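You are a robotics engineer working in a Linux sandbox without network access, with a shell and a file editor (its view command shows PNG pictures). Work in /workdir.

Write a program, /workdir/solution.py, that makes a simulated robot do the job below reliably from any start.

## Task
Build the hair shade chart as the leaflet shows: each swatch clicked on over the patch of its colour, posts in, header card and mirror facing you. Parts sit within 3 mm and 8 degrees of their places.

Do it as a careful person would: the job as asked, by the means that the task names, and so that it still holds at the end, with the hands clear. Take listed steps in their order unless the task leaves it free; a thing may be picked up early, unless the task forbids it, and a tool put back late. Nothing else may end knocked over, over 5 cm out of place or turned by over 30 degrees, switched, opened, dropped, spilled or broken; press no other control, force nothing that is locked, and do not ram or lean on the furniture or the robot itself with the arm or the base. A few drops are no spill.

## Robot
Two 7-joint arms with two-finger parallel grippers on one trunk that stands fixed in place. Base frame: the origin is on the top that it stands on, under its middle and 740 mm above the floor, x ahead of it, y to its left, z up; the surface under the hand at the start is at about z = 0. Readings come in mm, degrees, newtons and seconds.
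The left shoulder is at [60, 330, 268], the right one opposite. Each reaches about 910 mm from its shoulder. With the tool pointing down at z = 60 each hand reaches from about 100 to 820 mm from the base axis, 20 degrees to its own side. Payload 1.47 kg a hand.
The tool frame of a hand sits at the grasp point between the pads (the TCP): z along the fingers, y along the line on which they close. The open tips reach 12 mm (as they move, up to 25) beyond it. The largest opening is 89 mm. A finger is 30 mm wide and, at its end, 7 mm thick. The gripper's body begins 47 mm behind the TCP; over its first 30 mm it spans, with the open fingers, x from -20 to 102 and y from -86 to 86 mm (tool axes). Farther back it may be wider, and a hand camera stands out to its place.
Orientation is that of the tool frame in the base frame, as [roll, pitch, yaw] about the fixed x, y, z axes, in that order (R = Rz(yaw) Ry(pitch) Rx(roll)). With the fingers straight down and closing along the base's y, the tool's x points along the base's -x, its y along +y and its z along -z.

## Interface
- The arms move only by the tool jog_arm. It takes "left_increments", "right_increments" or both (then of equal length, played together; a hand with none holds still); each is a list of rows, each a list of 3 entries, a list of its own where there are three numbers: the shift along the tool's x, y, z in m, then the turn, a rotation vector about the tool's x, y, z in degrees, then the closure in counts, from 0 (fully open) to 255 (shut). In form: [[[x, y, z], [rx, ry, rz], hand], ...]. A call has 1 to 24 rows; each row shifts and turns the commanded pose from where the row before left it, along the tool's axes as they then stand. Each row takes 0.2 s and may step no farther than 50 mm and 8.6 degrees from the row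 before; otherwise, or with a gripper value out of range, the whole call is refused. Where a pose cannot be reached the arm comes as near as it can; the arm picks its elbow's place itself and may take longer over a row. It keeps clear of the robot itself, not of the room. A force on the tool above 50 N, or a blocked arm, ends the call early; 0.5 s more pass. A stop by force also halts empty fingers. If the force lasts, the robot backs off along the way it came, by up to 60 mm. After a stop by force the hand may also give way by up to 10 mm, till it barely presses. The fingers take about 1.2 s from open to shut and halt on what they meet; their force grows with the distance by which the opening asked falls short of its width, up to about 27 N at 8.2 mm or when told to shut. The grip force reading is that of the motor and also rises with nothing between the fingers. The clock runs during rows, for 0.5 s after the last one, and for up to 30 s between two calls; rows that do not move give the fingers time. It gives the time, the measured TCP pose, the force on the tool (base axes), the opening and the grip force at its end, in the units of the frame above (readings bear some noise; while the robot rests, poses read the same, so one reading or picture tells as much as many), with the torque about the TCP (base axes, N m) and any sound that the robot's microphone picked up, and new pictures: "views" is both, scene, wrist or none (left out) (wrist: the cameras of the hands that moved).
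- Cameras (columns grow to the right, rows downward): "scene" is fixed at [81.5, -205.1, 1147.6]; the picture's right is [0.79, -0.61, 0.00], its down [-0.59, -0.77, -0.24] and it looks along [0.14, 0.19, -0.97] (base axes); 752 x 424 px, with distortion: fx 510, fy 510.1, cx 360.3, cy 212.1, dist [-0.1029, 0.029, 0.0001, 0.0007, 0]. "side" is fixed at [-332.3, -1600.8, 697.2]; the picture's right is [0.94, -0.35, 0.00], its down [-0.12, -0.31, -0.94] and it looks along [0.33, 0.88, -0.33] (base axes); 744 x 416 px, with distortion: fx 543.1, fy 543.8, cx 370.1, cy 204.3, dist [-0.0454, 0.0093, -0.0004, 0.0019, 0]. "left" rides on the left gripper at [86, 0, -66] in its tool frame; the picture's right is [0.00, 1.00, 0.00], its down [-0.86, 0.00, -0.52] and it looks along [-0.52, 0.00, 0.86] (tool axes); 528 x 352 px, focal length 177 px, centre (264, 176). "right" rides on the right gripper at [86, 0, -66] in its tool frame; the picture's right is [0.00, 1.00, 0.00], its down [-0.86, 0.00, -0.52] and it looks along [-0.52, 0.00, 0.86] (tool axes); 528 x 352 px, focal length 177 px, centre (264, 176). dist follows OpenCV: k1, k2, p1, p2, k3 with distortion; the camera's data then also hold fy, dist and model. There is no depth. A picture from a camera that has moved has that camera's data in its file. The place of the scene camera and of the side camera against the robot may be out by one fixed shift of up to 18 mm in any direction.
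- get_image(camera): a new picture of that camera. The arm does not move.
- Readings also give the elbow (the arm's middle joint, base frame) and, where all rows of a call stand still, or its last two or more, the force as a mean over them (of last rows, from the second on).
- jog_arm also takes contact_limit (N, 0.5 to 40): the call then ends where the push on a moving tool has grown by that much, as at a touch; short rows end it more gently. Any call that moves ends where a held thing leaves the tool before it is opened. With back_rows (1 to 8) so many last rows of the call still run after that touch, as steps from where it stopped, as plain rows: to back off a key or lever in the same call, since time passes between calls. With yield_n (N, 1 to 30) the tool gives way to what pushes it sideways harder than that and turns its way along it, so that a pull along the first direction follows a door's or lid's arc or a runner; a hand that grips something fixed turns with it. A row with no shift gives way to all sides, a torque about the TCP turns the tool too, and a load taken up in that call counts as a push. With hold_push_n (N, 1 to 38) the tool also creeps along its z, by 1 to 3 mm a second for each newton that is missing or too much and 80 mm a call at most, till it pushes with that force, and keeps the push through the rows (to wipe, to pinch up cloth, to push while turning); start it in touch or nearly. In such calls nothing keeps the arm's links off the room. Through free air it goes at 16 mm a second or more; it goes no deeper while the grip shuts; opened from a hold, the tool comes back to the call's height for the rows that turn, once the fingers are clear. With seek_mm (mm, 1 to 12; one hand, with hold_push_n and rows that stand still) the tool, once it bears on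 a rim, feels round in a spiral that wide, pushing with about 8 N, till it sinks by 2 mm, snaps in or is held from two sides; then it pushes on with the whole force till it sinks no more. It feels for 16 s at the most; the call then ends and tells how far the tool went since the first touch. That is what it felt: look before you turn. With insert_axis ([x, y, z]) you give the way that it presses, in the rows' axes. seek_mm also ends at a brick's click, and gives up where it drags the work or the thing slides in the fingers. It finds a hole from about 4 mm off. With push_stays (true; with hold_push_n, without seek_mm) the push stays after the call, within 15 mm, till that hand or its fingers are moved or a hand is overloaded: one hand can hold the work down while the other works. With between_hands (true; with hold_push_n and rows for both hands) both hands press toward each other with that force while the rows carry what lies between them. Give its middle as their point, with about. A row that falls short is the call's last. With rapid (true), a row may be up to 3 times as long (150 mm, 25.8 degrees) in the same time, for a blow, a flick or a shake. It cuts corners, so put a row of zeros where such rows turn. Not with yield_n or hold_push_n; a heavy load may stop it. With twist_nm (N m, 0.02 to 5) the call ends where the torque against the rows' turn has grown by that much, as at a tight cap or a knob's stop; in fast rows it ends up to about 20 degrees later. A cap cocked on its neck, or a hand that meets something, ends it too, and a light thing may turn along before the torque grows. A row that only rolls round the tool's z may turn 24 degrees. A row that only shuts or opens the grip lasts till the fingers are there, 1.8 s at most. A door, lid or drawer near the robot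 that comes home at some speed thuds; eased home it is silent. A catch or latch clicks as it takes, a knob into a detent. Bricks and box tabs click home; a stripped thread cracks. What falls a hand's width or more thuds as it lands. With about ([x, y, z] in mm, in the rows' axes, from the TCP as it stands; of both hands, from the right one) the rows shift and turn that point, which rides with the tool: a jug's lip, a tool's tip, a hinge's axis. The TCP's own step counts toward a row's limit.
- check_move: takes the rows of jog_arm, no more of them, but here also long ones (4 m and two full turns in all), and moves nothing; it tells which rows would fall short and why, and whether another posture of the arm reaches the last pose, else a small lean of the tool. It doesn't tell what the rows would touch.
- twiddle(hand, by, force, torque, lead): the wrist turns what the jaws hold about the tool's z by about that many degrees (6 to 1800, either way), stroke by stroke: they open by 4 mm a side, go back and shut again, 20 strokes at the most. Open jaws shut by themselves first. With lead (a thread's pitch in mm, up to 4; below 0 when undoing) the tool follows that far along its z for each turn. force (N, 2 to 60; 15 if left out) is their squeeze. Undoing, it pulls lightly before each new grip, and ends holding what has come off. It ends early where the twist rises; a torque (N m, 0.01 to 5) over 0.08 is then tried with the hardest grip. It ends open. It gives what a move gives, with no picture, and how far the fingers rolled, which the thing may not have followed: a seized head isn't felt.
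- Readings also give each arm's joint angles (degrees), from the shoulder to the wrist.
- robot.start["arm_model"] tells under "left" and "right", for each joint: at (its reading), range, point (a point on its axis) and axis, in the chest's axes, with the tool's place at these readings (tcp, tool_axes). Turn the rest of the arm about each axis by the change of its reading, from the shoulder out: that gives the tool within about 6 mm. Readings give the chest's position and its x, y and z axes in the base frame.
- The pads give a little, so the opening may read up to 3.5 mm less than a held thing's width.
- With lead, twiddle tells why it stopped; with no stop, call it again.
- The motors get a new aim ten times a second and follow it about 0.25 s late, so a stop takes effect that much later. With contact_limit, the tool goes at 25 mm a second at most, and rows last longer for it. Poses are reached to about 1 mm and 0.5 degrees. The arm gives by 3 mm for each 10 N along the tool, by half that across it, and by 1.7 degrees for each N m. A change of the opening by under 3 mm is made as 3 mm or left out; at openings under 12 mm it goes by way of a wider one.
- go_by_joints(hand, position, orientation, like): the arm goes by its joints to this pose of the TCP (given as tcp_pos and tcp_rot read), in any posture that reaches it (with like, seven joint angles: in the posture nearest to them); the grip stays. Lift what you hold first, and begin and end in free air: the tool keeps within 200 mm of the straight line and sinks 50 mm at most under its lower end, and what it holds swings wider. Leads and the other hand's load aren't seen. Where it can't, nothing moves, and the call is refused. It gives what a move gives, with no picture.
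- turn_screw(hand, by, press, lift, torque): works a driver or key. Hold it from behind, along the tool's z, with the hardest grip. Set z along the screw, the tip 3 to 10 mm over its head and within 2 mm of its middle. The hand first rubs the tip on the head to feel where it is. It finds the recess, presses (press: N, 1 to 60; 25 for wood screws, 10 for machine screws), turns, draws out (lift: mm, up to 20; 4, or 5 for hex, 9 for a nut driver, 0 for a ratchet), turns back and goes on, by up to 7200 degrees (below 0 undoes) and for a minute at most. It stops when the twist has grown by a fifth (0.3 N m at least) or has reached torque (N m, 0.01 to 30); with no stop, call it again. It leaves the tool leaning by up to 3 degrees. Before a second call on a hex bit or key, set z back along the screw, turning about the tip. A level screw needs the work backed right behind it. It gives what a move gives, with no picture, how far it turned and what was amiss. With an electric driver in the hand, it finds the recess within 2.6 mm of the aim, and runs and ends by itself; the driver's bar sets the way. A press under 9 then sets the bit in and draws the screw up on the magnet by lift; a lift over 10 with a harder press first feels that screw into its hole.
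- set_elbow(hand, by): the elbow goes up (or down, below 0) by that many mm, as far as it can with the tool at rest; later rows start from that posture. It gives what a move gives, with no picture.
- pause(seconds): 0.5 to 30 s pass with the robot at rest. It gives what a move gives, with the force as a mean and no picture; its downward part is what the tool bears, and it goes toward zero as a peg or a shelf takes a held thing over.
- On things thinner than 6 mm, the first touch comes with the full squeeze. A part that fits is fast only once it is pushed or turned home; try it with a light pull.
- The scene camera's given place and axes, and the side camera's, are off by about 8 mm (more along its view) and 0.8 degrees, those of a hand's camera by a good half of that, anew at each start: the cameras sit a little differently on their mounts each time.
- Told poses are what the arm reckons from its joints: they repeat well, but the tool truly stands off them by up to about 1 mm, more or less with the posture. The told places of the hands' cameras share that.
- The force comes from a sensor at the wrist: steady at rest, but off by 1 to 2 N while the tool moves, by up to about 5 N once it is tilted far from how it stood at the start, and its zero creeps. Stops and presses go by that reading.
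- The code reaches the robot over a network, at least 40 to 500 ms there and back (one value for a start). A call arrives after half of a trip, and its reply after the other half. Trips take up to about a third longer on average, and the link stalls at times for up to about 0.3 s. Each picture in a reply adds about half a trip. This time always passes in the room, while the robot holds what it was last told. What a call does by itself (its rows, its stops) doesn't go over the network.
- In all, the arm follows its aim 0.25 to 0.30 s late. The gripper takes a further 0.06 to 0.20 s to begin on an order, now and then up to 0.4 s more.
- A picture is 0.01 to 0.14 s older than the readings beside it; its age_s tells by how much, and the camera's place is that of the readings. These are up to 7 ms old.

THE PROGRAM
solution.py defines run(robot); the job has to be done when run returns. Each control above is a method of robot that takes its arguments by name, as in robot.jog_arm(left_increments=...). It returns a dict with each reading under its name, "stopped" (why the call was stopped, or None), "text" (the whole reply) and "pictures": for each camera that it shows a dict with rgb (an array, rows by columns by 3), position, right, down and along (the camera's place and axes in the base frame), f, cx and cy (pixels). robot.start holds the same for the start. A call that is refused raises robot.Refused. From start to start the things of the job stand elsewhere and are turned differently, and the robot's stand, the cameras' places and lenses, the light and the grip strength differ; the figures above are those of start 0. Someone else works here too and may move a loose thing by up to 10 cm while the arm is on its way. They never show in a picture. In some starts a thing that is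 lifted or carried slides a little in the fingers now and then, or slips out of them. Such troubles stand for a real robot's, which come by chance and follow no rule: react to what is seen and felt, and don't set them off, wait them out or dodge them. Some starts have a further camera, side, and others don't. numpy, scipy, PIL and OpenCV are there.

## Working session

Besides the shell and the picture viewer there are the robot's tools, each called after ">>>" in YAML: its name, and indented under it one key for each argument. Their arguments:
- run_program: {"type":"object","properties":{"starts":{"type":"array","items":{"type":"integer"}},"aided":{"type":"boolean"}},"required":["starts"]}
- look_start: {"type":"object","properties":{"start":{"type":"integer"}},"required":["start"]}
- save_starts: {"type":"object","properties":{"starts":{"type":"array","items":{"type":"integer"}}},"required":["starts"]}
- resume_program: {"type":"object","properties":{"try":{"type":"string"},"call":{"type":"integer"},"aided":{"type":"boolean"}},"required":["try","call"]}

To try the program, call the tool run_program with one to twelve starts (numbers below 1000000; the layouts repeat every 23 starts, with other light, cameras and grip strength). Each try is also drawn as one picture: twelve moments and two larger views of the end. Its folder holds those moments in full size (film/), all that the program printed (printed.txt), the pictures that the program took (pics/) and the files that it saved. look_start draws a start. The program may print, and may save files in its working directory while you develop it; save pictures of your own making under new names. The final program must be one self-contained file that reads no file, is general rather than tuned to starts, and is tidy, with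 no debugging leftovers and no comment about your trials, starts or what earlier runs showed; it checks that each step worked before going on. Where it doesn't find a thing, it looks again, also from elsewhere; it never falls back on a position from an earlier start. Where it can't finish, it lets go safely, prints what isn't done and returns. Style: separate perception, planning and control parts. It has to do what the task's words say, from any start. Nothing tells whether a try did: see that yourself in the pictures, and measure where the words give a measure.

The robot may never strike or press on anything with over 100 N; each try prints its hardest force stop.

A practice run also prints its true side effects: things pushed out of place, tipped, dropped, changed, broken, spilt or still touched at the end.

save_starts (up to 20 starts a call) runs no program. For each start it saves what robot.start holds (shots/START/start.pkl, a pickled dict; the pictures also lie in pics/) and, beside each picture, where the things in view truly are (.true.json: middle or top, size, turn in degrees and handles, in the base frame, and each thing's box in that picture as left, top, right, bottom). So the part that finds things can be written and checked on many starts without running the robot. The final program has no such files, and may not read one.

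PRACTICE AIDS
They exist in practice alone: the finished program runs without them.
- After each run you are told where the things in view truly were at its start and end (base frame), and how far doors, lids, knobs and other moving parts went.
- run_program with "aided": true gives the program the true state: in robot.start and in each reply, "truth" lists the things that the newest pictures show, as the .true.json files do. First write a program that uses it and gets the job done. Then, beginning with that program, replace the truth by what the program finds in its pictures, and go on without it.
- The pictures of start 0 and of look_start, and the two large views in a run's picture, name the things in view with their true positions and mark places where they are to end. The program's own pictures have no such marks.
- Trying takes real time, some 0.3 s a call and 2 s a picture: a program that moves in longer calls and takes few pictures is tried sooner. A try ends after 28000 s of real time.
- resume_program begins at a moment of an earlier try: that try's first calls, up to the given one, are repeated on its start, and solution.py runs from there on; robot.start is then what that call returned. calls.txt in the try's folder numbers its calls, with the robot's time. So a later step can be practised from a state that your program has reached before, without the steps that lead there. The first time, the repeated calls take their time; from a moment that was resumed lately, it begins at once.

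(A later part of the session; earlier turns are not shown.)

```bash
cd /workdir; cat src/a_head.py src/b_shapes.py src/c_picture.py
```

```text
"""Assemble the hair shade chart with a two-armed robot.

The order is the leaflet's: back row of swatches, front row, the two posts, the
header card, the mirror.  The file has five parts: geometry, shapes, perception,
planning and control, with the job itself at the end.

Lengths are in mm and angles in degrees.  A pose is a 4 x 4 matrix.  The frames
of the board and of its parts have x to the right, y to the back and z up, with
the origin on the underside.
"""
from contextlib import contextmanager, suppress
from copy import copy
from dataclasses import dataclass, replace
from functools import partial
from operator import itemgetter

import cv2
import numpy as np
from scipy.optimize import linear_sum_assignment
from scipy.sparse.csgraph import dijkstra
from scipy.spatial import ConvexHull
from scipy.spatial.distance import cdist
from scipy.spatial.transform import Rotation

# =============================================================================
# Geometry
# =============================================================================


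def shift(x=0.0, y=0.0, z=0.0):
    pose = np.eye(4)
    pose[:3, 3] = x, y, z
    return pose


def twist(step):
    """The pose for a shift (first three) and a rotation vector (last three)."""
    pose = shift(*step[:3])
    pose[:3, :3] = cv2.Rodrigues(np.radians(np.array(step[3:], float)))[0]
    return pose


def untwist(pose):
    return np.r_[pose[:3, 3], Rotation.from_matrix(pose[:3, :3]).as_rotvec(degrees=True)]


def turn(x=0.0, y=0.0, z=0.0):
    return twist([0, 0, 0, x, y, z])


def flat(x, y, yaw):
    return twist([x, y, 0, 0, 0, yaw])


def inverse(pose):
    back = np.eye(4)
    back[:3, :3] = pose[:3, :3].T
    back[:3, 3] = -pose[:3, :3].T @ pose[:3, 3]
    return back


def carry(pose, points):
    return np.asarray(points, float) @ pose[:3, :3].T + pose[:3, 3]


def heading(pose):
    return np.degrees(np.arctan2(pose[1, 0], pose[0, 0]))


def apart(first, second):
    """Distance and angle between two poses."""
    step = untwist(inverse(first) @ second)
    return np.linalg.norm(step[:3]), np.linalg.norm(step[3:])


def alike(first, second, distance, angle):
    return bool(np.less(apart(first, second), (distance, angle)).all())


def unit(vectors):
    return vectors / (np.linalg.norm(vectors, axis=-1, keepdims=True) + 1e-12)


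def grid(*axes):
    """All combinations of the axes' values, one in each row."""
    return np.stack(np.meshgrid(*axes, indexing='ij'), -1).reshape(-1, len(axes)).astype(float)


def circle(radius, count):
    angles = np.linspace(0, 2 * np.pi, count, endpoint=False)
    return radius * np.c_[np.cos(angles), np.sin(angles)]


def block(xs, ys, zs):
    """Corners of a box; a single number stands for a size about zero."""
    return grid(*[(-side / 2, side / 2) if np.isscalar(side) else side for side in (xs, ys, zs)])


class Piece:
    """A convex body.

    Its edges show in a picture as 'outline' (against the background only), as
    'creases' (wherever they face the camera), as 'top' (those of the upper
    face), as 'bottom' (those of the lower face, from below) or not at all (None).
    """

    def __init__(self, corners, shows='outline'):
        self.corners, self.shows = np.asarray(corners, float), shows
        self.low, self.high = self.corners.min(0), self.corners.max(0)
        hull = ConvexHull(self.corners)
        self.planes = hull.equations[np.unique(hull.equations.round(5) + 0.0, axis=0, return_index=True)[1]]
        self.edges = []
        for face, neighbours in enumerate(hull.neighbors):
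            for opposite, other in enumerate(neighbours):
                normals = hull.equations[[face, other], :3]
                if face < other and normals[0] @ normals[1] < 0.9999:
                    self.edges.append((self.corners[np.delete(hull.simplices[face], opposite)], normals))

    def entry(self, origin, rays):
        """How far along each ray it enters the piece; infinite for a miss."""
        slope = rays @ self.planes[:, :3].T
        reach = -(self.planes[:, :3] @ origin + self.planes[:, 3]) / np.where(slope == 0, 1e-12, slope)
        enters = np.where(slope < 0, reach, 0).max(-1)
        leaves = np.where(slope >= 0, reach, np.inf).min(-1)
        return np.where(enters < leaves, enters, np.inf)

    def gap(self, points):
        """The distance of points from the piece: exact for a box, else a lower bound."""
        by_faces = (points @ self.planes[:, :3].T + self.planes[:, 3]).max(-1)
        by_box = np.linalg.norm(points - points.clip(self.low, self.high), axis=-1)
        return np.where(by_faces > 0, np.maximum(by_faces, by_box), by_faces)


class Solid:
    """A rigid shape made of convex pieces, with sample points in its body and along its edges."""

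    def __init__(self, *pieces, spacing=2.0):
        self.pieces = pieces
        self.corners = np.concatenate([piece.corners for piece in pieces])
        self.low, self.high = self.corners.min(0), self.corners.max(0)
        self.middle = (self.low + self.high) / 2
        self.radius = np.linalg.norm(self.corners - self.middle, axis=1).max()
        inside = grid(*np.linspace(self.low, self.high, 11)[1:-1].T)
        self.body, samples = inside[self.gap(inside) < 0], []
        for piece in pieces:
            for (start, end), normals in piece.edges if piece.shows else ():
                length = np.linalg.norm(end - start)
                if piece.shows == 'bottom':
                    normals = normals[normals[:, 2] < -0.99].repeat(2, 0)
                if length < 2 or not len(normals) or (piece.shows == 'top' and normals[:, 2].max() < 0.99):
                    continue
                count = max(1, int(length / spacing) - 1)
                for share in np.arange(1, count + 1) / (count + 1):
                    samples.append(np.r_[start + share * (end - start), (end - start) / length,
                                         normals.ravel(), piece.shows == 'outline'])
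        self.samples = np.array(samples).reshape(-1, 13)

    def entry(self, origin, rays):
        return np.min([piece.entry(origin, rays) for piece in self.pieces], 0)

    def gap(self, points):
        return np.min([piece.gap(points) for piece in self.pieces], 0)

    def seen_edges(self, eye):
        """Points and directions of the edges that show from a place in the solid's frame."""
        points, along = self.samples[:, :3], self.samples[:, 3:6]
        first, second, outline = self.samples[:, 6:9], self.samples[:, 9:12], self.samples[:, 12] > 0
        sight = unit(eye - points)
        front = np.stack([(first * sight).sum(1), (second * sight).sum(1)])
        shown = (front.max(0) > 0.05) & (~outline | (front.min(0) < 0))
        points, along, outline = points[shown], along[shown], outline[shown]
        beside = points + np.where(outline, 1.0, 0.2)[:, None] * unit(first + second)[shown]
        depth = self.entry(eye, beside - eye)
        free = np.where(outline, np.isinf(depth), depth > 0.995)
        return points[free], along[free]


# =============================================================================
# Shapes
# =============================================================================

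BOARD_TOP = 18.0
SOCKET_FLOOR = 6.0
PEG_HEIGHT = 8.0
PEGS = [(x, y) for y in (38, -54) for x in (-100, -46, 8, 62)]  # back row first, left to right
PATCHES = [(x, y - 30) for x, y in PEGS]
POST_SOCKETS = [(-112, 100), (112, 100)]
MIRROR_SOCKET = (113.3, -27)
POST_HEIGHT = 104.0
GROOVE_FLOOR = 35.5
CARD_SEAT = shift(0, POST_SOCKETS[0][1], SOCKET_FLOOR + GROOVE_FLOOR)  # on the board
CARD_SLOT = shift(z=4)  # in the rack
DISC = shift(0, 9.7, 67) @ turn(x=-28)  # the mirror's disc in the mirror's frame


def mark(centre, width, depth, level):
    """A rectangle drawn on a level face."""
    return Piece(block(width, depth, (level - 1, level + 0.05)) + [*centre, 0], 'top')


def hair():
    sections = ((-13, 8, 4), (-30, 11.5, 6), (-43, 10, 5), (-58, 5.5, 3))
    return Piece([(x * wide, y, 8 + z * high) for y, wide, high in sections for x, z in circle(1, 8)], None)


def disc():
    return Piece(carry(DISC, [(x, y, z) for y in (-3, 3) for x, z in circle(29, 36)]))


SWATCH = Solid(Piece(block(26, 26, (0, 18)), 'creases'), mark((0, 0), 21.6, 21.6, 18),
               Piece(block(26, (-62, -13), (0, 3)), 'top'), hair(),
               Piece(block(26, (-62, -13), (0, 1)), 'bottom'), Piece(block(8.4, 14.4, (-0.05, 1)), 'bottom'))
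FOOT = Piece(block(29.6, 29.6, (0, 12)), 'creases')
POST = Solid(FOOT, Piece(block(20, (-8, -3), (10, POST_HEIGHT))),
             Piece(block(20, (3, 8), (10, POST_HEIGHT))), Piece(block(6, 7, (10, POST_HEIGHT)), None))
MIRROR = Solid(FOOT, Piece(block(14, 9, (10, 45))), disc())
CARD = Solid(Piece(block(216, 5, (0, 85)), 'creases'), spacing=4)
RACK = Solid(Piece(block(232, 28, (0, 16))), Piece(block(276, 24, (0, 2))), spacing=4)
LEAFLET = Solid(Piece([(x, y, z) for x in (-210, 210) for y, z in ((0, 5.5), (150, 265), (3, 0), (153, 262))]),
                Piece([(x, y, z) for x in (-210, 210) for y, z in ((10, 0), (150, 250), (193, 0))], None), spacing=8)
SLAB, EARS = Piece(block(276, 250, (0, BOARD_TOP)), 'top'), Piece(block(320, 24, (0, 3)), None)
BOARD = Solid(SLAB, EARS, *[mark(patch, 42, 22, BOARD_TOP) for patch in PATCHES],
              *[mark(socket, 33, 33, BOARD_TOP) for socket in POST_SOCKETS + [MIRROR_SOCKET]],
              *[Piece(block(8, 14, (BOARD_TOP, BOARD_TOP + PEG_HEIGHT)) + [*peg, 0], None) for peg in PEGS],
              spacing=4)
PART_COUNTS = {SWATCH: len(PEGS), POST: len(POST_SOCKETS), MIRROR: 1}

# The right arm stretched upright, from its foot: link, two ends and radius of each capsule.
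ARM_CAPSULES = (
    (0, (0, 0, 0), (0, 0, 0), 64), (0, (-70, 0, 20), (-70, 0, 20), 25), (0, (0, 0, 50), (0, 0, 210), 50),
    (1, (0, -5, 268), (0, -5, 268), 52),
    (2, (0, 72, 268), (0, 60, 340), 50), (2, (0, 35, 380), (0, 0, 430), 50),
    (3, (15, 0, 470), (52, 30, 561), 52),
    (4, (52, -15, 561), (52, -60, 561), 55), (4, (0, -55, 630), (-25, 0, 700), 46),
    (5, (-25, 0, 750), (-25, -50, 850), 42), (5, (-25, -50, 903), (-25, -50, 903), 42),
    (6, (-25, 10, 903), (-105, 0, 900), 45), (6, (-101, 0, 945), (-101, 0, 980), 42))
# Spheres (x, y, z, radius) about an arm's foot that the robot keeps its hands away from.
ARM_BASE = [(13, 0, z, 64) for z in (0, 35, 52, 69, 86)] + [(10, 0, z, 55) for z in (110, 140, 170, 200)]
# The camera mast between the arms: foot, bracket, pole and head.
MAST_CAPSULES = (((0, 0, 15), (0, 0, 15), 48), ((-110, 0, 85), (25, 0, 80), 33),
                 ((-20, 0, 120), (-165, 0, 700), 30), ((-140, 0, 760), (-150, 0, 880), 80))


def beads(start, end, radius):
    """Spheres (x, y, z, radius) that fill a capsule."""
    count = int(np.ceil(np.linalg.norm(np.subtract(end, start)) / max(radius, 6))) + 1
    return np.c_[np.linspace(start, end, count), np.full(count, radius)]


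def finger_tip(opening):
    """How far the fingers reach beyond the TCP."""
    return np.interp(opening, (0, 16, 26, 37, 54, 72, 89), (24.5, 25.5, 25.4, 24.7, 22.5, 18.4, 12.7))


def hand_spheres(opening):
    """Spheres (x, y, z, radius) that fill the hand, in the tool frame."""
    tip, half, knuckle = finger_tip(opening), opening / 2, 52 + 0.26 * opening
    side = [beads((-15, y, tip - 1), (15, y, tip - 1), 1) for y in (half + 1, half + 6)]
    side += [beads((x, half + 3.5, tip - 6), (x, half + 3.5, tip - 14), 3.5) for x in (-12.5, 0, 12.5)]
    side += [beads((x, half + 5.5, tip - 22), (x, half + 5.5, tip - 44), 5.5) for x in (-10.5, 10.5)]
    side += [beads((0, half + 14, tip - 46), (0, knuckle, tip - 77), 12),
             beads((0, knuckle - 6, tip - 90), (0, 40, -100), 12),
             np.array([(0, 30, -69, 24), (0, 22, -105, 32)])]
    side = np.concatenate(side)
    middle = [(0, 0, -69, 24), (0, 0, -140, 44), (-42, 0, -99, 26), (93, 0, -78, 26), (72, 0, -100, 16), (50, 0, -118, 16)]
    return np.concatenate([side, side * [1, -1, 1, 1], middle])


def hand_pieces(opening):
    """Corners of the convex pieces of the hand that its own camera sees, in the tool frame."""
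    tip, half, knuckle = finger_tip(opening), opening / 2, 52 + 0.26 * opening
    side = [block(32, (half, half + 7), (tip - 17, tip)), block(32, (half, half + 12), (tip - 50, tip - 17)),
            np.r_[block(28, (half + 2, half + 24), (tip - 50, tip - 38)), block(28, (14, knuckle + 14), (-70, -58))]]
    return side + [corners * [1, -1, 1] for corners in side] + [block(50, 112, (-80, -45))]


# =============================================================================
# Perception
# =============================================================================

LOOK_AXES = np.array([(1 / 3, 1, 0), (1 / 3, -1, -1), (1 / 3, 0, 1)], np.float32)


def look_of(rgb):
    """Lightness and two tints (red and blue against green), all as logarithms."""
    return np.log(np.asarray(rgb, np.float32) + 8) @ LOOK_AXES


def blur(image, width):
    """A wide Gaussian blur, done on a smaller copy."""
    small = cv2.resize(image, None, fx=0.25, fy=0.25, interpolation=cv2.INTER_AREA)
    return cv2.resize(cv2.GaussianBlur(small, (0, 0), width / 4), image.shape[1::-1])


def grow(mask, pixels):
    """A mask made wider, or narrower for a negative number."""
    kernel = cv2.getStructuringElement(cv2.MORPH_ELLIPSE, (2 * abs(pixels) + 1,) * 2)
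    return (cv2.dilate if pixels > 0 else cv2.erode)(mask.astype(np.uint8), kernel) > 0


def blocked(eye, rays, spheres):
    """Which of the unit rays from an eye meet one of the spheres that lie around it."""
    spheres = spheres[np.linalg.norm(spheres[:, :3] - eye, axis=1) > spheres[:, 3]]
    offsets = spheres[:, :3] - eye
    return (rays @ offsets.T > np.sqrt((offsets ** 2).sum(1) - spheres[:, 3] ** 2)).any(-1)


class Picture:
    """A picture with its camera, and with the parts of the robot that were in its way."""

    def __init__(self, shot, side, spheres, hand, error):
        self.side, self.spheres, self.hand = side, spheres, hand
        self.lens = np.array([(shot['f'], 0, shot['cx'] - 0.5), (0, shot.get('fy', shot['f']), shot['cy'] - 0.5),
                              (0, 0, 1)])
        self.rgb = np.asarray(shot['rgb'], np.float32)
        if 'dist' in shot:
            self.rgb = cv2.undistort(self.rgb, self.lens, np.array(shot['dist'], float))
        self.size = np.array(self.rgb.shape[1::-1])
        self.look = look_of(cv2.GaussianBlur(self.rgb, (0, 0), 0.7))
        self.told = shift(*shot['position'])
        self.told[:3, :3] = Rotation.from_matrix(np.c_[shot['right'], shot['down'], shot['along']]).as_matrix()
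        self.mount(error)

    def mount(self, error):
        """Correct the told place of the camera, and mask the robot."""
        self.pose = self.told @ error
        coarse = blocked(self.eye, unit(self.rays(4)), self.spheres).astype(np.uint8)
        self.hidden = grow(cv2.resize(coarse, tuple(self.size)), 4) | grow(self.cover(self.hand), 2)
        self.tell_table()

    @property
    def eye(self):
        return self.pose[:3, 3]

    def rays(self, stride):
        """The lines of sight of every so many pixels, in the base frame."""
        columns, rows = [np.arange((stride - 1) / 2, size, stride) for size in self.size]
        pixels = np.dstack([*np.meshgrid(columns, rows), np.ones((len(rows), len(columns)))])
        return pixels @ (self.pose[:3, :3] @ np.linalg.inv(self.lens)).T

    def ground(self, stride):
        """Where those lines meet the table's plane."""
        rays = self.rays(stride)
        return self.eye[:2] - self.eye[2] * rays[..., :2] / np.minimum(rays[..., 2:], -1e-3)

    def pixels(self, seen):
        """Pixels of points that are given in the camera's frame."""
        return seen @ self.lens[:2].T / np.maximum(seen[..., 2:], 1.0)

    def project(self, points):
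        return self.pixels(carry(inverse(self.pose), points))

    def sample(self, image, pixels, outside=0.0, method=cv2.INTER_LINEAR):
        """Values of an image at an array (rows, columns, 2) of pixels."""
        return cv2.remap(image, pixels.astype(np.float32), None, method, borderValue=[outside] * 3)

    def shows(self, pixels, cover=False):
        """Which pixels lie inside the picture, hidden neither by the robot nor by a mask."""
        inside = ((pixels > 3) & (pixels < self.size - 4)).all(-1)
        column, row = np.moveaxis(pixels.clip(0, self.size - 1).round().astype(int), -1, 0)
        return inside & ~(self.hidden | cover)[row, column]

    def cover(self, pieces):
        """The mask of convex pieces that are given by their corners."""
        mask = np.zeros(self.rgb.shape[:2], np.uint8)
        for corners in pieces:
            seen = carry(inverse(self.pose), corners)
            front, behind = seen[seen[:, 2] > 10], seen[seen[:, 2] <= 10]
            if len(front):
                cuts = [near + (front - near) * (10 - near[2]) / (front[:, 2:] - near[2]) for near in behind]
                outline = cv2.convexHull((self.pixels(np.concatenate([front, *cuts])) * 8).astype(np.int32))
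                cv2.fillConvexPoly(mask, outline, 1, shift=3)
        return mask > 0

    def silhouette(self, solid, pose):
        return self.cover([carry(pose, piece.corners) for piece in solid.pieces])

    def stand_out(self, bare, region, below, above):
        """Give each pixel a number from 0 (like a surface, of which some bare pixels are known) to 1 (something else).

        The surface's look is followed through shade and glare over a region.  A
        pixel's look may fall below it or rise above it by so much.
        """
        usual = np.median(self.look[bare], 0)
        for _ in range(3):
            weight = bare.astype(np.float32)
            off = self.look - (blur(self.look * weight[..., None], 16) + 0.05 * usual) / (blur(weight, 16)[..., None] + 0.05)
            distance = np.linalg.norm(off / np.where(off > 0, above, below), axis=-1).astype(np.float32)
            bare = grow(cv2.GaussianBlur(distance, (0, 0), 1.5) < 1.0, -1) & region
        return (distance - 1.1).clip(0, 1)

    def tell_table(self):
        """Find the table, the least red of the large surfaces, and how foreign to it each pixel is."""
        smooth = cv2.GaussianBlur(self.look, (0, 0), 2)
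        lit = ~self.hidden & grow(smooth[..., 0] > np.median(smooth[..., 0][~self.hidden]) - 0.9, -3)
        bare = grow(lit & (smooth[..., 1] < np.percentile(smooth[..., 1][lit], 3) + 0.04), -1)
        bare = bare if bare.any() else lit
        self.table = np.median(smooth[bare], 0)
        self.foreign = self.stand_out(bare, ~self.hidden, (0.6, 0.09, 0.08), (0.25, 0.045, 0.08))

    def likeness(self, colour):
        """How much each pixel looks like a colour that is given against the table's, from 0 to 1."""
        tolerance = np.array([0.7, 0.1, 0.1]) + np.multiply([0, 0.3, 0.3], np.linalg.norm(colour[1:]))
        return np.exp(-(((self.look - self.table - colour) / tolerance) ** 2).sum(-1)).astype(np.float32)

    def unexplained(self, things):
        """How foreign each pixel is to the table, or to the board's top, and where the known things account for that."""
        pieces = [(thing, piece, carry(thing.pose, piece.corners)) for thing in things for piece in thing.solid.pieces]
        covered = grow(self.cover([corners for _, _, corners in pieces]), 2)
        top = self.cover([carry(thing.pose, SLAB.corners[1::2]) for thing, piece, _ in pieces if piece is SLAB])
        marked = self.cover([corners for _, piece, corners in pieces if piece not in (SLAB, EARS)])
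        region = grow(top, -2) & ~grow(marked, 2) & ~self.hidden
        if region.sum() < 200:
            return self.foreign, covered
        bare = region & (np.abs(self.look - np.median(self.look[region], 0)) < (0.4, 0.06, 0.06)).all(-1)
        on_board = self.stand_out(bare, region, (0.6, 0.02, 0.06), (0.2, 0.06, 0.025))
        return np.where(grow(top, -2), on_board, self.foreign), covered & ~region

    def table_points(self):
        """Places on the largest stretches of bare table."""
        bare = grow((self.foreign < 0.2) & ~self.hidden, -4)
        count, labels, stats, _ = cv2.connectedComponentsWithStats(bare.astype(np.uint8))
        areas = stats[:, cv2.CC_STAT_AREA] * (np.arange(count) > 0)
        ground = self.ground(1)[(areas > max(1500, 0.2 * areas.max()))[labels]]
        return ground[np.linalg.norm(ground - self.eye[:2], axis=1) < 1.6 * self.eye[2]]
```

```bash
cd /workdir; cat src/c_search.py src/d_world.py src/d_xfind.py
```

```text
# ---- fitting a solid's edges ------------------------------------------------

def find_edges(picture, seen, along, reach):
    """For edge points in a camera's frame: their normals, how far along these an edge lies, and its strength."""
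    pixels = picture.pixels(seen)
    tangents = unit(picture.pixels(seen + 0.5 * along) - pixels)
    normals = tangents[:, ::-1] * [-1, 1]
    steps = np.arange(-reach - 1, reach + 1.01, 0.25)
    across = pixels[:, None] + steps[:, None] * normals[:, None]
    profiles = sum(picture.sample(picture.rgb, across + aside * tangents[:, None], method=cv2.INTER_CUBIC)
                   for aside in (-0.8, 0, 0.8)) / 3
    slopes, steps = np.linalg.norm(profiles[:, 6:] - profiles[:, :-6], axis=2), steps[4:-4]
    before, middle, after = slopes[:, :-2], slopes[:, 1:-1], slopes[:, 2:]
    peaks = np.where((middle > before) & (middle >= after), middle, 0)
    best = np.arange(len(seen)), (np.sqrt(peaks) * np.exp(-0.7 * (steps / reach) ** 2)).argmax(1)
    between = (before - after)[best] / np.minimum((before - 2 * middle + after)[best], -1e-6)
    return normals, steps[best[1]] + between.clip(-1, 1) / 8, peaks[best]


def edge_errors(solid, picture, cover, placing, numbers, free, reach):
    """For the edges that show: how they move with the free numbers, how far off they are, and how strong."""
    pose = placing(numbers, picture)
    points, along = solid.seen_edges(inverse(pose)[:3, 3])
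    shown = picture.shows(picture.pixels(carry(pose, points)), cover)
    if not shown.any():
        return np.zeros((0, len(free))), [], []
    points, seen = points[shown], carry(pose, points[shown])
    normals, miss, strength = find_edges(picture, seen, along[shown] @ pose[:3, :3].T, reach)
    nudged = [carry(placing(numbers + 0.01 * nudge, picture), points) for nudge in np.eye(len(numbers))[free]]
    return ((picture.pixels(np.array(nudged)) - picture.pixels(seen)) * normals).sum(-1).T / 0.01, miss, strength


def fit_edges(solid, pictures, placing, spread, reaches, others=(), restarts=0):
    """Fit some numbers so that a solid's edges lie on those in the pictures.

    placing(numbers, picture) is the solid's pose in the picture's camera frame,
    spread tells how far each number may be from zero, and reaches how many pixels
    away edges are sought in each round.  Edges under the other things are left
    out.  Gives the numbers and the share of the edges that were met.
    """
    spread, chance = np.asarray(spread, float), np.random.default_rng(0)
    free = np.flatnonzero(spread)
    stiffness = spread[free] ** -2.0
    covers = [grow(picture.cover([carry(thing.pose, piece.corners) for thing in others for piece in thing.solid.pieces]), 3)
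              for picture in pictures]

    def settle(numbers):
        for reach in reaches:
            errors = [edge_errors(solid, picture, cover, placing, numbers, free, reach) for picture, cover in zip(pictures, covers)]
            if sum(len(miss) for _, miss, _ in errors) < 12:
                return numbers, 0.0
            effect, miss, strength = map(np.concatenate, zip(*errors))
            step, clear = np.zeros(len(free)), strength > 9
            for _ in range(6):
                weights = clear / (1 + ((miss - effect @ step) / max(0.4, reach / 4)) ** 2)
                step = np.linalg.solve(effect.T @ (effect * weights[:, None]) + np.diag(stiffness),
                                       effect.T @ (weights * miss) - stiffness * numbers[free])
            numbers[free] += step
        return numbers, (clear & (np.abs(miss - effect @ step) < 0.8)).mean()

    best = settle(np.zeros(len(spread)))
    for _ in range(restarts):
        if best[1] < 0.88:
            best = max(best, settle(chance.normal(best[0] * chance.uniform(0.5, 1), spread)), key=lambda fit: fit[1])
    return best


SLIDING = (8, 8, 0, 0, 0, 8)  # how a thing on a level face may be off: x, y, z and turns about them
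ROUGH, FINE = (5, 4, 3, 2, 1.5, 1.5), (2.5, 2, 1.5, 1.5)


def refine(solid, pose, pictures, spread=SLIDING, reaches=ROUGH, frame=None, others=(), restarts=0):
    """A better pose, moved within a frame (else about the solid's middle), and the share of edges met."""
    frame = shift(*carry(pose, solid.middle)) if frame is None else frame
    within = inverse(frame) @ pose
    numbers, met = fit_edges(solid, pictures, lambda numbers, picture: inverse(picture.pose) @ frame @ twist(numbers) @ within,
                             spread, reaches, others, restarts)
    return frame @ twist(numbers) @ within, met


# ---- searching the table ----------------------------------------------------

class Area:
    """The table, or the part of it around a place, with what the pictures say about the space above it.

    Lines of sight that meet a known thing or miss the table say nothing.
    """

    def __init__(self, world, pictures, known, cell, around=None, colour=None):
        low, high = (world.outline.min(0), world.outline.max(0)) if around is None else (around[:2] - 220, around[:2] + 220)
        self.cell, self.layers = cell, {}
        self.places = np.dstack(np.meshgrid(*[np.arange(start, end, cell) for start, end in zip(low, high)]))
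        self.views = []
        for picture in pictures:
            ground = picture.ground(4)
            useful = (world.inside(ground) > 8) & (np.linalg.norm(ground - picture.eye[:2], axis=-1) < 2 * picture.eye[2])
            useful = cv2.resize(useful.astype(np.uint8), tuple(picture.size)) > 0
            foreign, covered = picture.unexplained(known) if colour is None else (picture.likeness(colour), False)
            foreign = cv2.GaussianBlur(foreign, (0, 0), 0.8)
            useful &= ~picture.hidden & ~(covered & (foreign > 0.1))
            self.views.append((picture, np.dstack([foreign, useful]).astype(np.float32)))

    def at(self, points):
        """For an array of points: how foreign the pictures look on average, and in the picture where they look least so."""
        total, count, least = np.zeros((3, *points.shape[:2]), np.float32)
        least += 2
        for picture, image in self.views:
            foreign, useful = np.moveaxis(picture.sample(image, picture.project(points)), -1, 0)
            useful = useful > 0.9
            total, count = total + foreign * useful, count + useful
            least = np.where(useful, np.minimum(least, foreign), least)
        return (total + 0.03) / (count + 0.1), np.where(count > 0, least, 0.3)

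    def layer(self, height):
        if height not in self.layers:
            self.layers[height] = self.at(np.dstack([self.places, np.full(self.places.shape[:2], height)]))
        return self.layers[height]

    def search(self, solid, heights, yaws, count, rest=np.eye(4)):
        """The likeliest poses of a solid that rests on the table: filled inside, bare around."""
        half = int((solid.radius + 6 * self.cell) / self.cell)
        patch = grid(*[np.arange(-half, half + 1) * self.cell] * 2)[:, ::-1]
        rest = shift(*-carry(rest, solid.middle)[:2]) @ rest
        scores = np.zeros((len(yaws), *self.places.shape[:2]), np.float32)
        for height in heights:
            mean, least = self.layer(height)
            gaps = solid.gap(carry(inverse(rest), np.c_[patch, np.full(len(patch), height)]))
            gaps = gaps.reshape(2 * half + 1, -1).astype(np.float32) / self.cell
            for score, yaw in zip(scores, yaws):
                turned = cv2.warpAffine(gaps, cv2.getRotationMatrix2D((half, half), -yaw, 1), gaps.shape, borderValue=99)
                inside, around = (turned < 0.2).astype(np.float32), ((turned > 1) & (turned < 4)).astype(np.float32)
                score += cv2.filter2D(mean, -1, inside / inside.sum(), borderType=cv2.BORDER_CONSTANT) / len(heights)
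                score -= cv2.filter2D(least, -1, around / around.sum(), borderType=cv2.BORDER_REPLICATE) / len(heights)
        found = []
        for _ in range(count):
            turn_index, row, column = np.unravel_index(scores.argmax(), scores.shape)
            found.append((scores[turn_index, row, column], flat(*self.places[row, column], yaws[turn_index]) @ rest))
            scores[:, np.linalg.norm(self.places - self.places[row, column], axis=-1) < max(22, solid.radius / 2)] = -1
        return found


@dataclass(eq=False)
class Thing:
    name: str
    solid: Solid
    pose: np.ndarray
    colour: np.ndarray = None
    seen: np.ndarray = None  # the pose in which a search last found it
    fitted: bool = False  # whether it sits in its place on the board
    clicked: bool = False  # whether it was heard to snap on

    @property
    def corners(self):
        return carry(self.pose, self.solid.corners)

    @property
    def fallen(self):
        """Whether it does anything but stand upright on the table."""
        return self.pose[2, 2] < 0.9999 or abs(self.pose[2, 3]) > 1

    def gap(self, points):
        return self.solid.gap(carry(inverse(self.pose), points))

    def hides(self, eye, points):
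        """Which points lie behind the thing."""
        return self.solid.entry(carry(inverse(self.pose), eye), (points - eye) @ self.pose[:3, :3]) < 0.95


class World:
    """What is known of the table and of the things on it."""

    TALLEST = 290.0  # nothing on the table reaches higher

    def __init__(self):
        self.things, self.board, self.leaflet, self.rack = [], None, None, None
        self.floor = self.TALLEST  # the arms keep above this until the things are found
        self.outline = np.zeros((0, 2))
        self.table_sides = self.walls = None

    def besides(self, *things):
        return [thing for thing in self.things if thing not in things]

    @property
    def large(self):
        return [thing for thing in self.things if thing.solid.high[2] > 40 and thing.solid.radius > 70]

    def hides(self, eye, points):
        """Which points lie behind a large thing."""
        return np.any([thing.hides(eye, points) for thing in self.large] + [np.zeros(len(points))], 0)

    def before(self, part, pictures):
        """The things, other than the board, that hide some of a part."""
        return [thing for thing in self.besides(part, self.board)
                if any(thing.hides(picture.eye, part.corners).any() for picture in pictures)]

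    def occupied(self, points):
        """Which points lie inside the table or inside a thing."""
        return np.min([points[:, 2], *[thing.gap(points) for thing in self.things]], 0) < -1.5

    def missed_in(self, pictures):
        """The loose parts in whose places a picture shows bare table."""
        def gone(part, picture):
            inner = grow(picture.silhouette(part.solid, part.pose), -1) & ~picture.hidden
            return inner.sum() > 60 and picture.foreign[inner].mean() < 0.3

        return [part for part in self.things
                if part.solid in PART_COUNTS and not part.fitted and any(gone(part, picture) for picture in pictures)]

    def widen(self, picture):
        """Add the bare table that a picture shows.  Walls may stand anywhere beyond it, except behind the robot."""
        points = np.r_[self.outline, picture.table_points(), block((-30, 150), 700, (0,))[:, :2]]
        self.outline = cv2.approxPolyDP(cv2.convexHull(points.astype(np.float32)), 4, True)[:, 0].astype(float)
        self.table_sides = ConvexHull(self.outline).equations
        self.walls = ConvexHull(np.r_[self.outline, [(-450, -560), (-450, 560)]]).equations

    def inside(self, places):
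        """How far places lie inside the table's edge."""
        return -(places[..., :2] @ self.table_sides[:, :2].T + self.table_sides[:, 2]).max(-1)

    def room(self, places, level, part):
        """The free distance around places, to the table's edge and to all but a part that rises above a level."""
        points = np.c_[places[:, :2], np.full(len(places), level + 6)]
        return np.min([self.inside(points)] + [piece.gap(carry(inverse(thing.pose), points))
                                               for thing in self.besides(part) for piece in thing.solid.pieces
                                               if carry(thing.pose, piece.corners)[:, 2].max() > level + 2], 0)

    def gap(self, points, ignore=()):
        """The distance of an array of points from the walls and the things; far things are left out."""
        shape, points = points.shape[:-1], points.reshape(-1, 3)
        gaps = -(points[:, :2] @ self.walls[:, :2].T + self.walls[:, 2]).max(1)
        low = np.flatnonzero(points[:, 2] < self.TALLEST + 90)
        for thing in self.besides(*ignore):
            local = carry(inverse(thing.pose), points[low])
            near = ((local > thing.solid.low - 90) & (local < thing.solid.high + 90)).all(1)
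            if near.any():
                gaps[low[near]] = np.minimum(gaps[low[near]], thing.solid.gap(local[near]))
        return gaps.reshape(shape)


# ---- finding the things ------------------------------------------------------

# For each kind of part: its name, the heights at which it is sought, and the turns that leave its outline much the same.
KINDS = {SWATCH: ('swatch', (8,), (0, 180)), POST: ('post', (30, 60, 90), (0, 45, 90, 135)),
         MIRROR: ('mirror', (6, 55, 70, 85), (0, 180))}
# How a part may come to lie, each time with its length along y.
LYING = {SWATCH: (np.eye(4), turn(y=90), turn(y=-90), turn(x=13) @ turn(y=180)),
         POST: (turn(x=94), turn(x=93) @ turn(z=90)),
         MIRROR: (turn(x=-83), turn(z=180) @ turn(x=118))}
# Patches of spots that have a part's colour; those of a swatch are its label and its hair.
PAINTED = {SWATCH: (grid(np.linspace(-9, 9, 7), (-9, -6, 6, 9), [18]), grid((-4, 0, 4), np.linspace(-44, -22, 6), [12])),
           POST: (grid([0], (-4, 4), range(10, 100, 10)),),
           MIRROR: (grid((-3, 3), [0], range(6, 40, 6)),)}
# What shows of a part that is in its place, and the share of those edges that has to be met.
SEATED = {SWATCH: (SWATCH, 0.45), POST: (Solid(*POST.pieces[1:]), 0.47), MIRROR: (Solid(*MIRROR.pieces[1:]), 0.45),
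          CARD: (CARD, 0.77)}
PATCH_SPOTS = grid((-18, -15, 15, 18), np.linspace(-8, 8, 5), [BOARD_TOP])
SCRIPT_SPOTS = grid(range(-58, 59, 2), [-2.5], range(51, 68, 2))  # where the card has its red script
MARGIN_SPOTS = grid([*range(-97, -76, 2), *range(77, 98, 2)], [-2.5], range(51, 68, 2))


def best_turn(solid, pose, pictures, turns, *settings, **options):
    """Refine a pose from several turns about the solid's middle; gives the best pose and its share of edges met."""
    middle = shift(*carry(pose, solid.middle))
    return max((refine(solid, middle @ turn(z=yaw) @ inverse(middle) @ pose, pictures, *settings, **options) for yaw in turns),
               key=lambda fit: fit[1])


def calibrate(board, pictures):
    """The mounting error of one hand's camera, the board's pose as it sees it, and the share of edges met."""
    numbers, met = fit_edges(BOARD, pictures, lambda numbers, picture:
                             inverse(picture.told @ twist(numbers[:6])) @ board @ flat(*numbers[6:]),
                             (4, 4, 4, 0.5, 0.5, 0.5, 8, 8, 3), (8, 6, *ROUGH))
    return twist(numbers[:6]), board @ flat(*numbers[6:]), met


def find_board(world, pictures):
    """The board's rough pose; None if it does not show."""
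    pose = Area(world, pictures, [], 8).search(BOARD, [10], range(0, 180, 5), 1)[0][1]
    own = max(([picture for picture in pictures if picture.side == side] for side in ('left', 'right')), key=len)
    poses = [refine(BOARD, pose @ turn(z=yaw), pictures, reaches=(8, 6, 4, 3))[0] for yaw in (0, 180)]
    _, pose, met = max((calibrate(pose, own) for pose in poses), key=lambda fit: fit[2])
    return pose if met > 0.7 else None


def find_large(world, pictures, solid):
    """The pose of the leaflet or of the rack; None if it does not show."""
    heights = (20, 100) if solid is LEAFLET else (8,)
    pose = Area(world, pictures, world.things, 6).search(solid, heights, range(0, 360, 5), 1)[0][1]
    pose, met = best_turn(solid, pose, pictures, (0, 180), (20, 20, 0, 0, 0, 8), (10, 8, 6, *ROUGH), others=world.things)
    return pose if met > 0.5 else None


def print_evidence(card, pictures):
    """Above zero if the face of the card that is at the front in a pose shows print, below if it is blank.

    The script is darker and redder than the margins beside it.
    """
    contrasts = []
    for picture in pictures:
        patches = [picture.project(carry(card, spots)) for spots in (SCRIPT_SPOTS, MARGIN_SPOTS)]
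        facing = unit(carry(inverse(card), picture.eye) - CARD.middle)[1] < -0.25
        if facing and all(picture.shows(pixels).mean() > 0.45 for pixels in patches):
            script, margins = (picture.sample(picture.look, pixels[picture.shows(pixels)][None])[0] for pixels in patches)
            contrasts.append((script.mean(0) - np.median(margins, 0)) @ (-1, 2, 0))
    return np.median(contrasts) - 0.16 if contrasts else 0.0


def face_up(card, pictures):
    """The card's pose or its twin, turned about the upright, whichever has the print in front; None if neither face shows."""
    evidence = print_evidence(card, pictures) - print_evidence(card @ turn(z=180), pictures)
    return card @ turn(z=180 * (evidence < 0)) if abs(evidence) > 0.05 else None


def find_racked_card(world, pictures):
    """The pose of the card if it stands or leans in its rack; else None."""
    slot = world.rack.pose @ CARD_SLOT
    pose, met = max((refine(CARD, slot @ shift(y=aside) @ turn(x=lean), pictures, (4, 2, 0, 4, 0, 1), frame=slot)
                     for aside, lean in grid((-2, 2), (-6, -3, 0, 3, 6))), key=itemgetter(1))
    return face_up(pose, pictures) if met > 0.5 else None


def find_dropped_card(world, pictures):
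    """The pose of the card if it stands in the posts' grooves, tipped or not, or leans on the posts; else None."""
    seat, chance = world.board.pose @ CARD_SEAT, np.random.default_rng(0)
    floor = world.board.pose @ shift(*CARD_SEAT[:2, 3], BOARD_TOP)
    guesses = [seat] + [floor @ resting(CARD, turn(y=tip)) for tip in (-23, -15, -7, 7, 15, 23)]
    guesses += [floor @ shift(y=side * 13) @ resting(CARD, turn(x=side * lean)) for side, lean in grid((-1, 1), (0, 12, 25))]

    def fitted(guess):
        return refine(CARD, guess, pictures, (8, 5, 8, 6, 6, 4), (8, 6, *ROUGH[1:]), seat @ shift(*CARD.middle))

    fits = [fitted(guess @ shift(along)) for guess in guesses for along in (-10, 0, 10)]
    for _ in range(20):
        fits.append(fitted(max(fits, key=itemgetter(1))[0] @ twist(chance.normal(0, (5, 3, 5, 3, 3, 1)))))
    pose, met = max(fits, key=itemgetter(1))
    posts = [thing for thing in world.things if thing.solid is POST]
    if refine(CARD, seat, pictures, (2, 2, 2, 1, 1, 2), ROUGH[1:], seat, posts)[1] > max(met - 0.15, 0.6):
        pose = seat
    return pose if met > 0.55 and print_evidence(pose, pictures) > 0 else None


def find_parts(world, pictures):
    """The loose parts that stand upright on the table."""
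    area, candidates, found = Area(world, pictures, world.things, 3), [], []
    for solid, count in PART_COUNTS.items():
        name, heights, turns = KINDS[solid]
        for score, pose in area.search(solid, heights, range(0, 45 if solid is POST else 360, 15), count + 3):
            pose, met = best_turn(solid, pose, pictures, turns, (6, 6, 0, 0, 0, 15), ROUGH[2:], others=world.things)
            candidates.append((score + 2 * met, Thing(name, solid, pose)))
    for merit, part in sorted(candidates, key=itemgetter(0), reverse=True):
        free = all((other.gap(carry(part.pose, part.solid.body)) < 1).mean() < 0.05 for other in found + world.things)
        if merit > 1.75 and free and sum(other.solid is part.solid for other in found) < PART_COUNTS[part.solid]:
            found.append(part)
    return found


def find_clutter(world, pictures):
    """Boxes, a little taller than a post, around whatever else stands on the table."""
    area = Area(world, pictures, world.things, 4)
    mean, least = area.layer(10)
    count, labels = cv2.connectedComponents(grow(grow((mean > 0.6) & (least > 0.4), -3), 3).astype(np.uint8))
    outlines = [cv2.convexHull(area.places[labels == label].astype(np.float32))[:, 0] for label in range(1, count)]
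    return [Thing('clutter', Solid(Piece([(x, y, z) for x, y in outline for z in (0, POST_HEIGHT + 2)], None)), np.eye(4))
            for outline in outlines]


def colour_at(points, pictures):
    """The usual look of a patch of points, against that of the table."""
    looks = []
    for picture in sorted(pictures, key=lambda picture: np.linalg.norm(picture.eye - points[0])):
        pixels = picture.project(points)
        if picture.shows(pixels).all():
            looks.append(np.median(picture.sample(picture.look, pixels[None])[0], 0) - picture.table)
    return np.median(looks[:7], 0) if looks else np.zeros(3)


def colour_of(solid, pose, pictures):
    return np.mean([colour_at(carry(pose, spots), pictures) for spots in PAINTED[solid]], 0)


def pair_colours(first, second):
    """For each of the first colours, the number of its match among the second."""
    first, second = [(colours - np.mean(colours, 0)) / np.std(colours, 0) * [0.6, 1, 1] for colours in (first, second)]
    return linear_sum_assignment(cdist(first, second, 'sqeuclidean'))[1]


def resting(solid, tilt):
    """The pose of a tilted solid that touches the table, with its middle over the origin."""
    return shift(*-carry(tilt, solid.middle)[:2], -carry(tilt, solid.corners)[:, 2].min()) @ tilt


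def guess_poses(solid, area, tinted):
    """Poses in which a part may stand or lie, on the table, on the board or on other parts."""
    _, heights, turns = KINDS[solid]
    lying, poses = [resting(solid, tilt) for tilt in LYING[solid]], []
    for where, level in ((area, 0), (area, BOARD_TOP), (tinted, BOARD_TOP), (tinted, BOARD_TOP + 14)):
        for _, pose in where.search(solid, [level + 11], range(0, 360, 10), 3, shift(z=level) @ lying[0]):
            poses += [pose @ inverse(lying[0]) @ turn(z=yaw) @ rest for rest in lying for yaw in (0, 180)]
        for _, pose in where.search(solid, np.add(heights, level), range(0, 360, 15), 1, shift(z=level)):
            poses += [pose @ turn(z=yaw) for yaw in turns]
    return poses


def find_stray(world, pictures, part, around):
    """The likeliest pose of a part that was moved or has fallen, and the share of its edges met (none if they are another's)."""
    solid, chance = part.solid, np.random.default_rng(len(pictures))
    area, tinted = Area(world, pictures, world.things, 3, around), Area(world, pictures, [], 3, around, part.colour)
    middle = shift(*solid.middle)

    def judged(guess):
        pose, met = refine(solid, guess, pictures, (6, 6, 5, 8, 8, 12), ROUGH[1:], others=world.large)
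        points = carry(pose, solid.body)
        filled = area.at(points[None])[0].mean()
        paint = tinted.at(carry(pose, np.concatenate(PAINTED[solid]))[None])[0].mean()
        paint = paint if pose[2, 2] > -0.8 else 0.3 - paint  # upside down, the colour is hidden
        taken = world.occupied(points).mean()
        met *= taken < 0.4
        return 2 * met + filled + 0.5 * paint - 3 * taken, pose, met

    def improved(fit, tries):
        for _ in range(tries):
            nudge = middle @ twist(chance.normal(0, (4, 4, 4, 12, 12, 12))) @ inverse(middle)
            fit = max(fit, judged(fit[1] @ nudge), key=itemgetter(0))
        return fit

    fits = [judged(guess) for guess in [part.pose, part.seen, *guess_poses(solid, area, tinted)] if guess is not None]
    for kept, tries in ((10, 4), (5, 8), (2, 20)):
        fits = [improved(fit, tries) for fit in sorted(fits, key=itemgetter(0))[-kept:]]
    _, pose, met = max(fits, key=itemgetter(0))
    if pose[2, 2] > 0.996 and abs(pose[2, 3]) < 3:
        pose = refine(solid, flat(*pose[:2, 3], heading(pose)), pictures, reaches=FINE, others=world.large)[0]
    return pose, met


def in_view(thing, picture):
    """The pixels that show a thing, well clear of the robot."""
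    return picture.silhouette(thing.solid, thing.pose) & ~grow(picture.hidden, 12)


def sameness(thing, before, now):
    """How well the fine detail on a thing agrees in two pictures of a fixed camera; 0.5 if too little of it shows."""
    region = in_view(thing, before) & in_view(thing, now)
    details = [(picture.look - cv2.GaussianBlur(picture.look, (0, 0), 3))[region, 0].clip(-0.1, 0.1) for picture in (before, now)]
    return np.corrcoef(details)[0, 1] if region.sum() > 1000 else 0.5


def register(world, picture, *held):
    """Correct the place of a picture's camera by the board in it; gives the correction."""
    board = world.board.pose
    seen, _ = refine(BOARD, board, [picture], (1.5, 1.5, 0.3, 0.1, 0.1, 0.3), ROUGH[2:], board, [*world.besides(world.board), *held])
    correction = board @ inverse(seen)
    picture.pose = correction @ picture.pose
    return correction


def fit_in_hand(solid, pose, tool, pictures):
    """The pose of a held part and the share of edges met.  Only two cameras can tell how it has slid."""
    pads = tool @ shift(z=15)
    if len(pictures) == 1:
        return refine(solid, pose, pictures, (1, 0.5, 0.1, 0.1, 0.1, 0.5), ROUGH[2:], pads)
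    spread = (4, 1, 4, 5, 5, 4) if solid is MIRROR else (4, 0.5, 4, 0.5, 5, 1)  # a round rim can roll between the pads
    return refine(solid, pose, pictures, spread, ROUGH, pads, restarts=25)


def sits(world, part, pictures):
    """Whether registered pictures show a part where it was put.  One alone cannot tell its height."""
    (showing, needed), spread = SEATED[part.solid], (2, 2, 2 if len(pictures) > 1 else 0.2, 1, 1, 2)
    pose, met = refine(showing, part.pose, pictures, spread, ROUGH[1:], part.pose, world.before(part, pictures))
    reversed_card = part.solid is CARD and print_evidence(pose, pictures) < print_evidence(pose @ turn(z=180), pictures)
    return met > needed and alike(pose, part.pose, 5, 8) and not reversed_card
```

```bash
cd /workdir; ls runs/043_start107 runs/043_start107/film; sed -n 160,215p runs/043_start107/log.txt | cut -c1-200
```

```text
runs/043_start107:
calls.txt
film
film.png
log.txt
pics
pictures.pkl
printed.txt
solution.py
worlds.pkl

runs/043_start107/film:
00_0s.png
01_63s.png
02_133s.png
03_204s.png
04_376s.png
05_519s.png
06_634s.png
07_713s.png
08_840s.png
09_937s.png
10_1147s.png
11_1235s.png
  #115 203s jo l [433.1  93.5 227.1] F [ 0.1  0.1 -0.4] T [0.0, 0.01, 0.0] w 4.9    
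  #116 204s jo l [433.1  93.5 227.1] F [ 0.2  0.  -0.2] T [0.0, 0.02, 0.0] w 14.0    
  #117 206s jo l [433.1  93.5 227.2] F [ 0.2  0.  -0.2] T [0.01, 0.02, 0.0] w 14.0    
  #118 207s jo l [433.1  93.5 227.1] F [ 0.2  0.1 -0.1] T [-0.01, 0.02, 0.0] w 0.0    
DEV DROP header card 1 [433.2  93.4 146.3] h-90.0 t0.1
TROUBLE the header card slipped out
TROUBLE the header card slipped out
TROUBLE the header card slipped out
  #119 208s jo l [433.2  93.5 227.1] F [ 0.1  0.1 -0.2] T [0.0, 0.01, 0.0] w 15.9    
  #120 209s jo l [432.5  94.1 287.3] F [ 0.1  0.2 -0.2] T [-0.04, 0.0, 0.01] w 15.9    
SEARCH ['header card']
  #121 211s jo l [432.6  94.1 286.9] F [ 0.1  0.2 -0.1] T [-0.03, 0.01, 0.01] w 88.8    
  #122 215s go l [526.7 305.6 238.5] F [ 0.   0.2 -0.3] T [0.02, 0.0, 0.01] w 88.8    
  #123 picture 37 left [582.9 207.  241. ]
  #124 218s go l [527.1 516.3 238.6] F [0.4 0.3 0. ] T [-0.03, 0.03, -0.01] w 88.8    
  #125 picture 38 left [585.  613.6 240.3]
  #126 220s go l [533.5 410.8 263.4] F [ 0.2  0.1 -0.2] T [-0.03, 0.04, 0.02] w 88.8    
  #127 picture 39 left [643.4 409.4 295. ]
   board offset [ 0.7 -0.8  0.1 -0.   0.   0.1]
   board offset [ 1.2  0.6  0.   0.   0.  -0. ]
   board offset [ 1.2 -0.7  0.2 -0.  -0.1  0.1]
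CARD False
  #128 224s go r [376.  -15.1 276. ] F [0.1 0.5 0.4] T [-0.13, 0.01, -0.06] w 88.8    
  #129 picture 40 right [ 316.1 -112.   276.2]
  #130 227s go l [376.3 195.4 275.3] F [0.5 0.1 0.1] T [-0.02, 0.05, -0.05] w 88.8    
  #131 picture 41 left [321.7 294.1 277.3]
  #132 230s go l [310.  286.4 630.2] F [ 0.1 -0.1 -0.1] T [0.01, -0.01, 0.01] w 88.8    
  #133 236s go r [315.3  89.8 275.3] F [-0.2  0.6  0.6] T [-0.15, 0.03, -0.07] w 88.8    
  #134 picture 42 right [201.5  91.9 275.5]
   board offset [-0.6  0.9  0.1 -0.   0.   0. ]
   board offset [ 0.1 -0.6 -0.2 -0.   0.   0.1]
   board offset [-0.7  0.8  0.1  0.   0.   0. ]
CARD [469.1  91.7  11.1] h-87.5 t17.2
PLAN header card [469.1  91.7  11.1] h-87.5 t17.2 left grip 5 lean 17 0  cost 1.2 = g0.0 p0.0 q0.0 -> [437.1  90.   41.5] h-90.0 t0.0
  #135 239s jo l [309.7 286.  630. ] F [ 0.3  0.  -0.3] T [-0.01, 0.01, -0.01] w 32.1    
  #136 242s go r [146.9 -92.3 629.5] F [0.5 0.5 0.1] T [-0.09, 0.04, -0.01] w 88.8    
  #137 244s go l [428.9  84.4 145.7] F [ 0.3  0.  -0.2] T [-0.01, 0.02, 0.01] w 32.1    
  #138 picture 43 left [412.9 -10.4 205.8]
     fit [ 0.   0.1  0.  -0.4  0.   0. ] 0.34
  #139 245s jo l [430.   84.4 146.1] F [ 0.1  0.1 -0.3] T [-0.01, 0.0, 0.0] w 32.1    
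  #140 248s jo l [446.6  85.   88.4] F [ 0.2  0.  -0.1] T [-0.01, 0.01, -0.01] w 32.1 {'contact_limit': 5.0}   
  #141 picture 44 scene
   sameness 0.99
  #142 250s jo l [446.6  84.9  88.3] F [ 0.3 -0.1 -0.1] T [0.0, 0.03, 0.0] w 0.0    
TROUBLE the fingers did not close on the header card
TROUBLE the header card slipped out
TROUBLE the header card slipped out
  #143 251s jo l [446.6  84.9  88.3] F [ 0.3 -0.1 -0.1] T [0.0, 0.03, 0.0] w 15.9    
  #144 252s jo l [429.4  84.4 145.8] F [ 0.3  0.2 -0.3] T [-0.03, 0.02, -0.01] w 15.9    
SEARCH ['header card']
  #145 255s jo l [429.5  84.9 145.7] F [ 0.3  0.1 -0.2] T [-0.02, 0.03, -0.02] w 88.8    
  #146 257s go l [526.6 305.5 238.3] F [-0.2  0.2 -0.5] T [0.02, 0.0, 0.0] w 88.8    
  #147 picture 45 left [583.1 206.9 240.2]
  #148 259s go l [527.1 515.8 238.4] F [0.3 0.2 0. ] T [-0.02, 0.03, -0.01] w 88.8    
  #149 picture 46 left [585.4 613.6 240.2]
  #150 261s go l [533.6 410.6 262.9] F [ 0.2  0.2 -0.3] T [-0.03, 0.04, 0.01] w 88.8    
```

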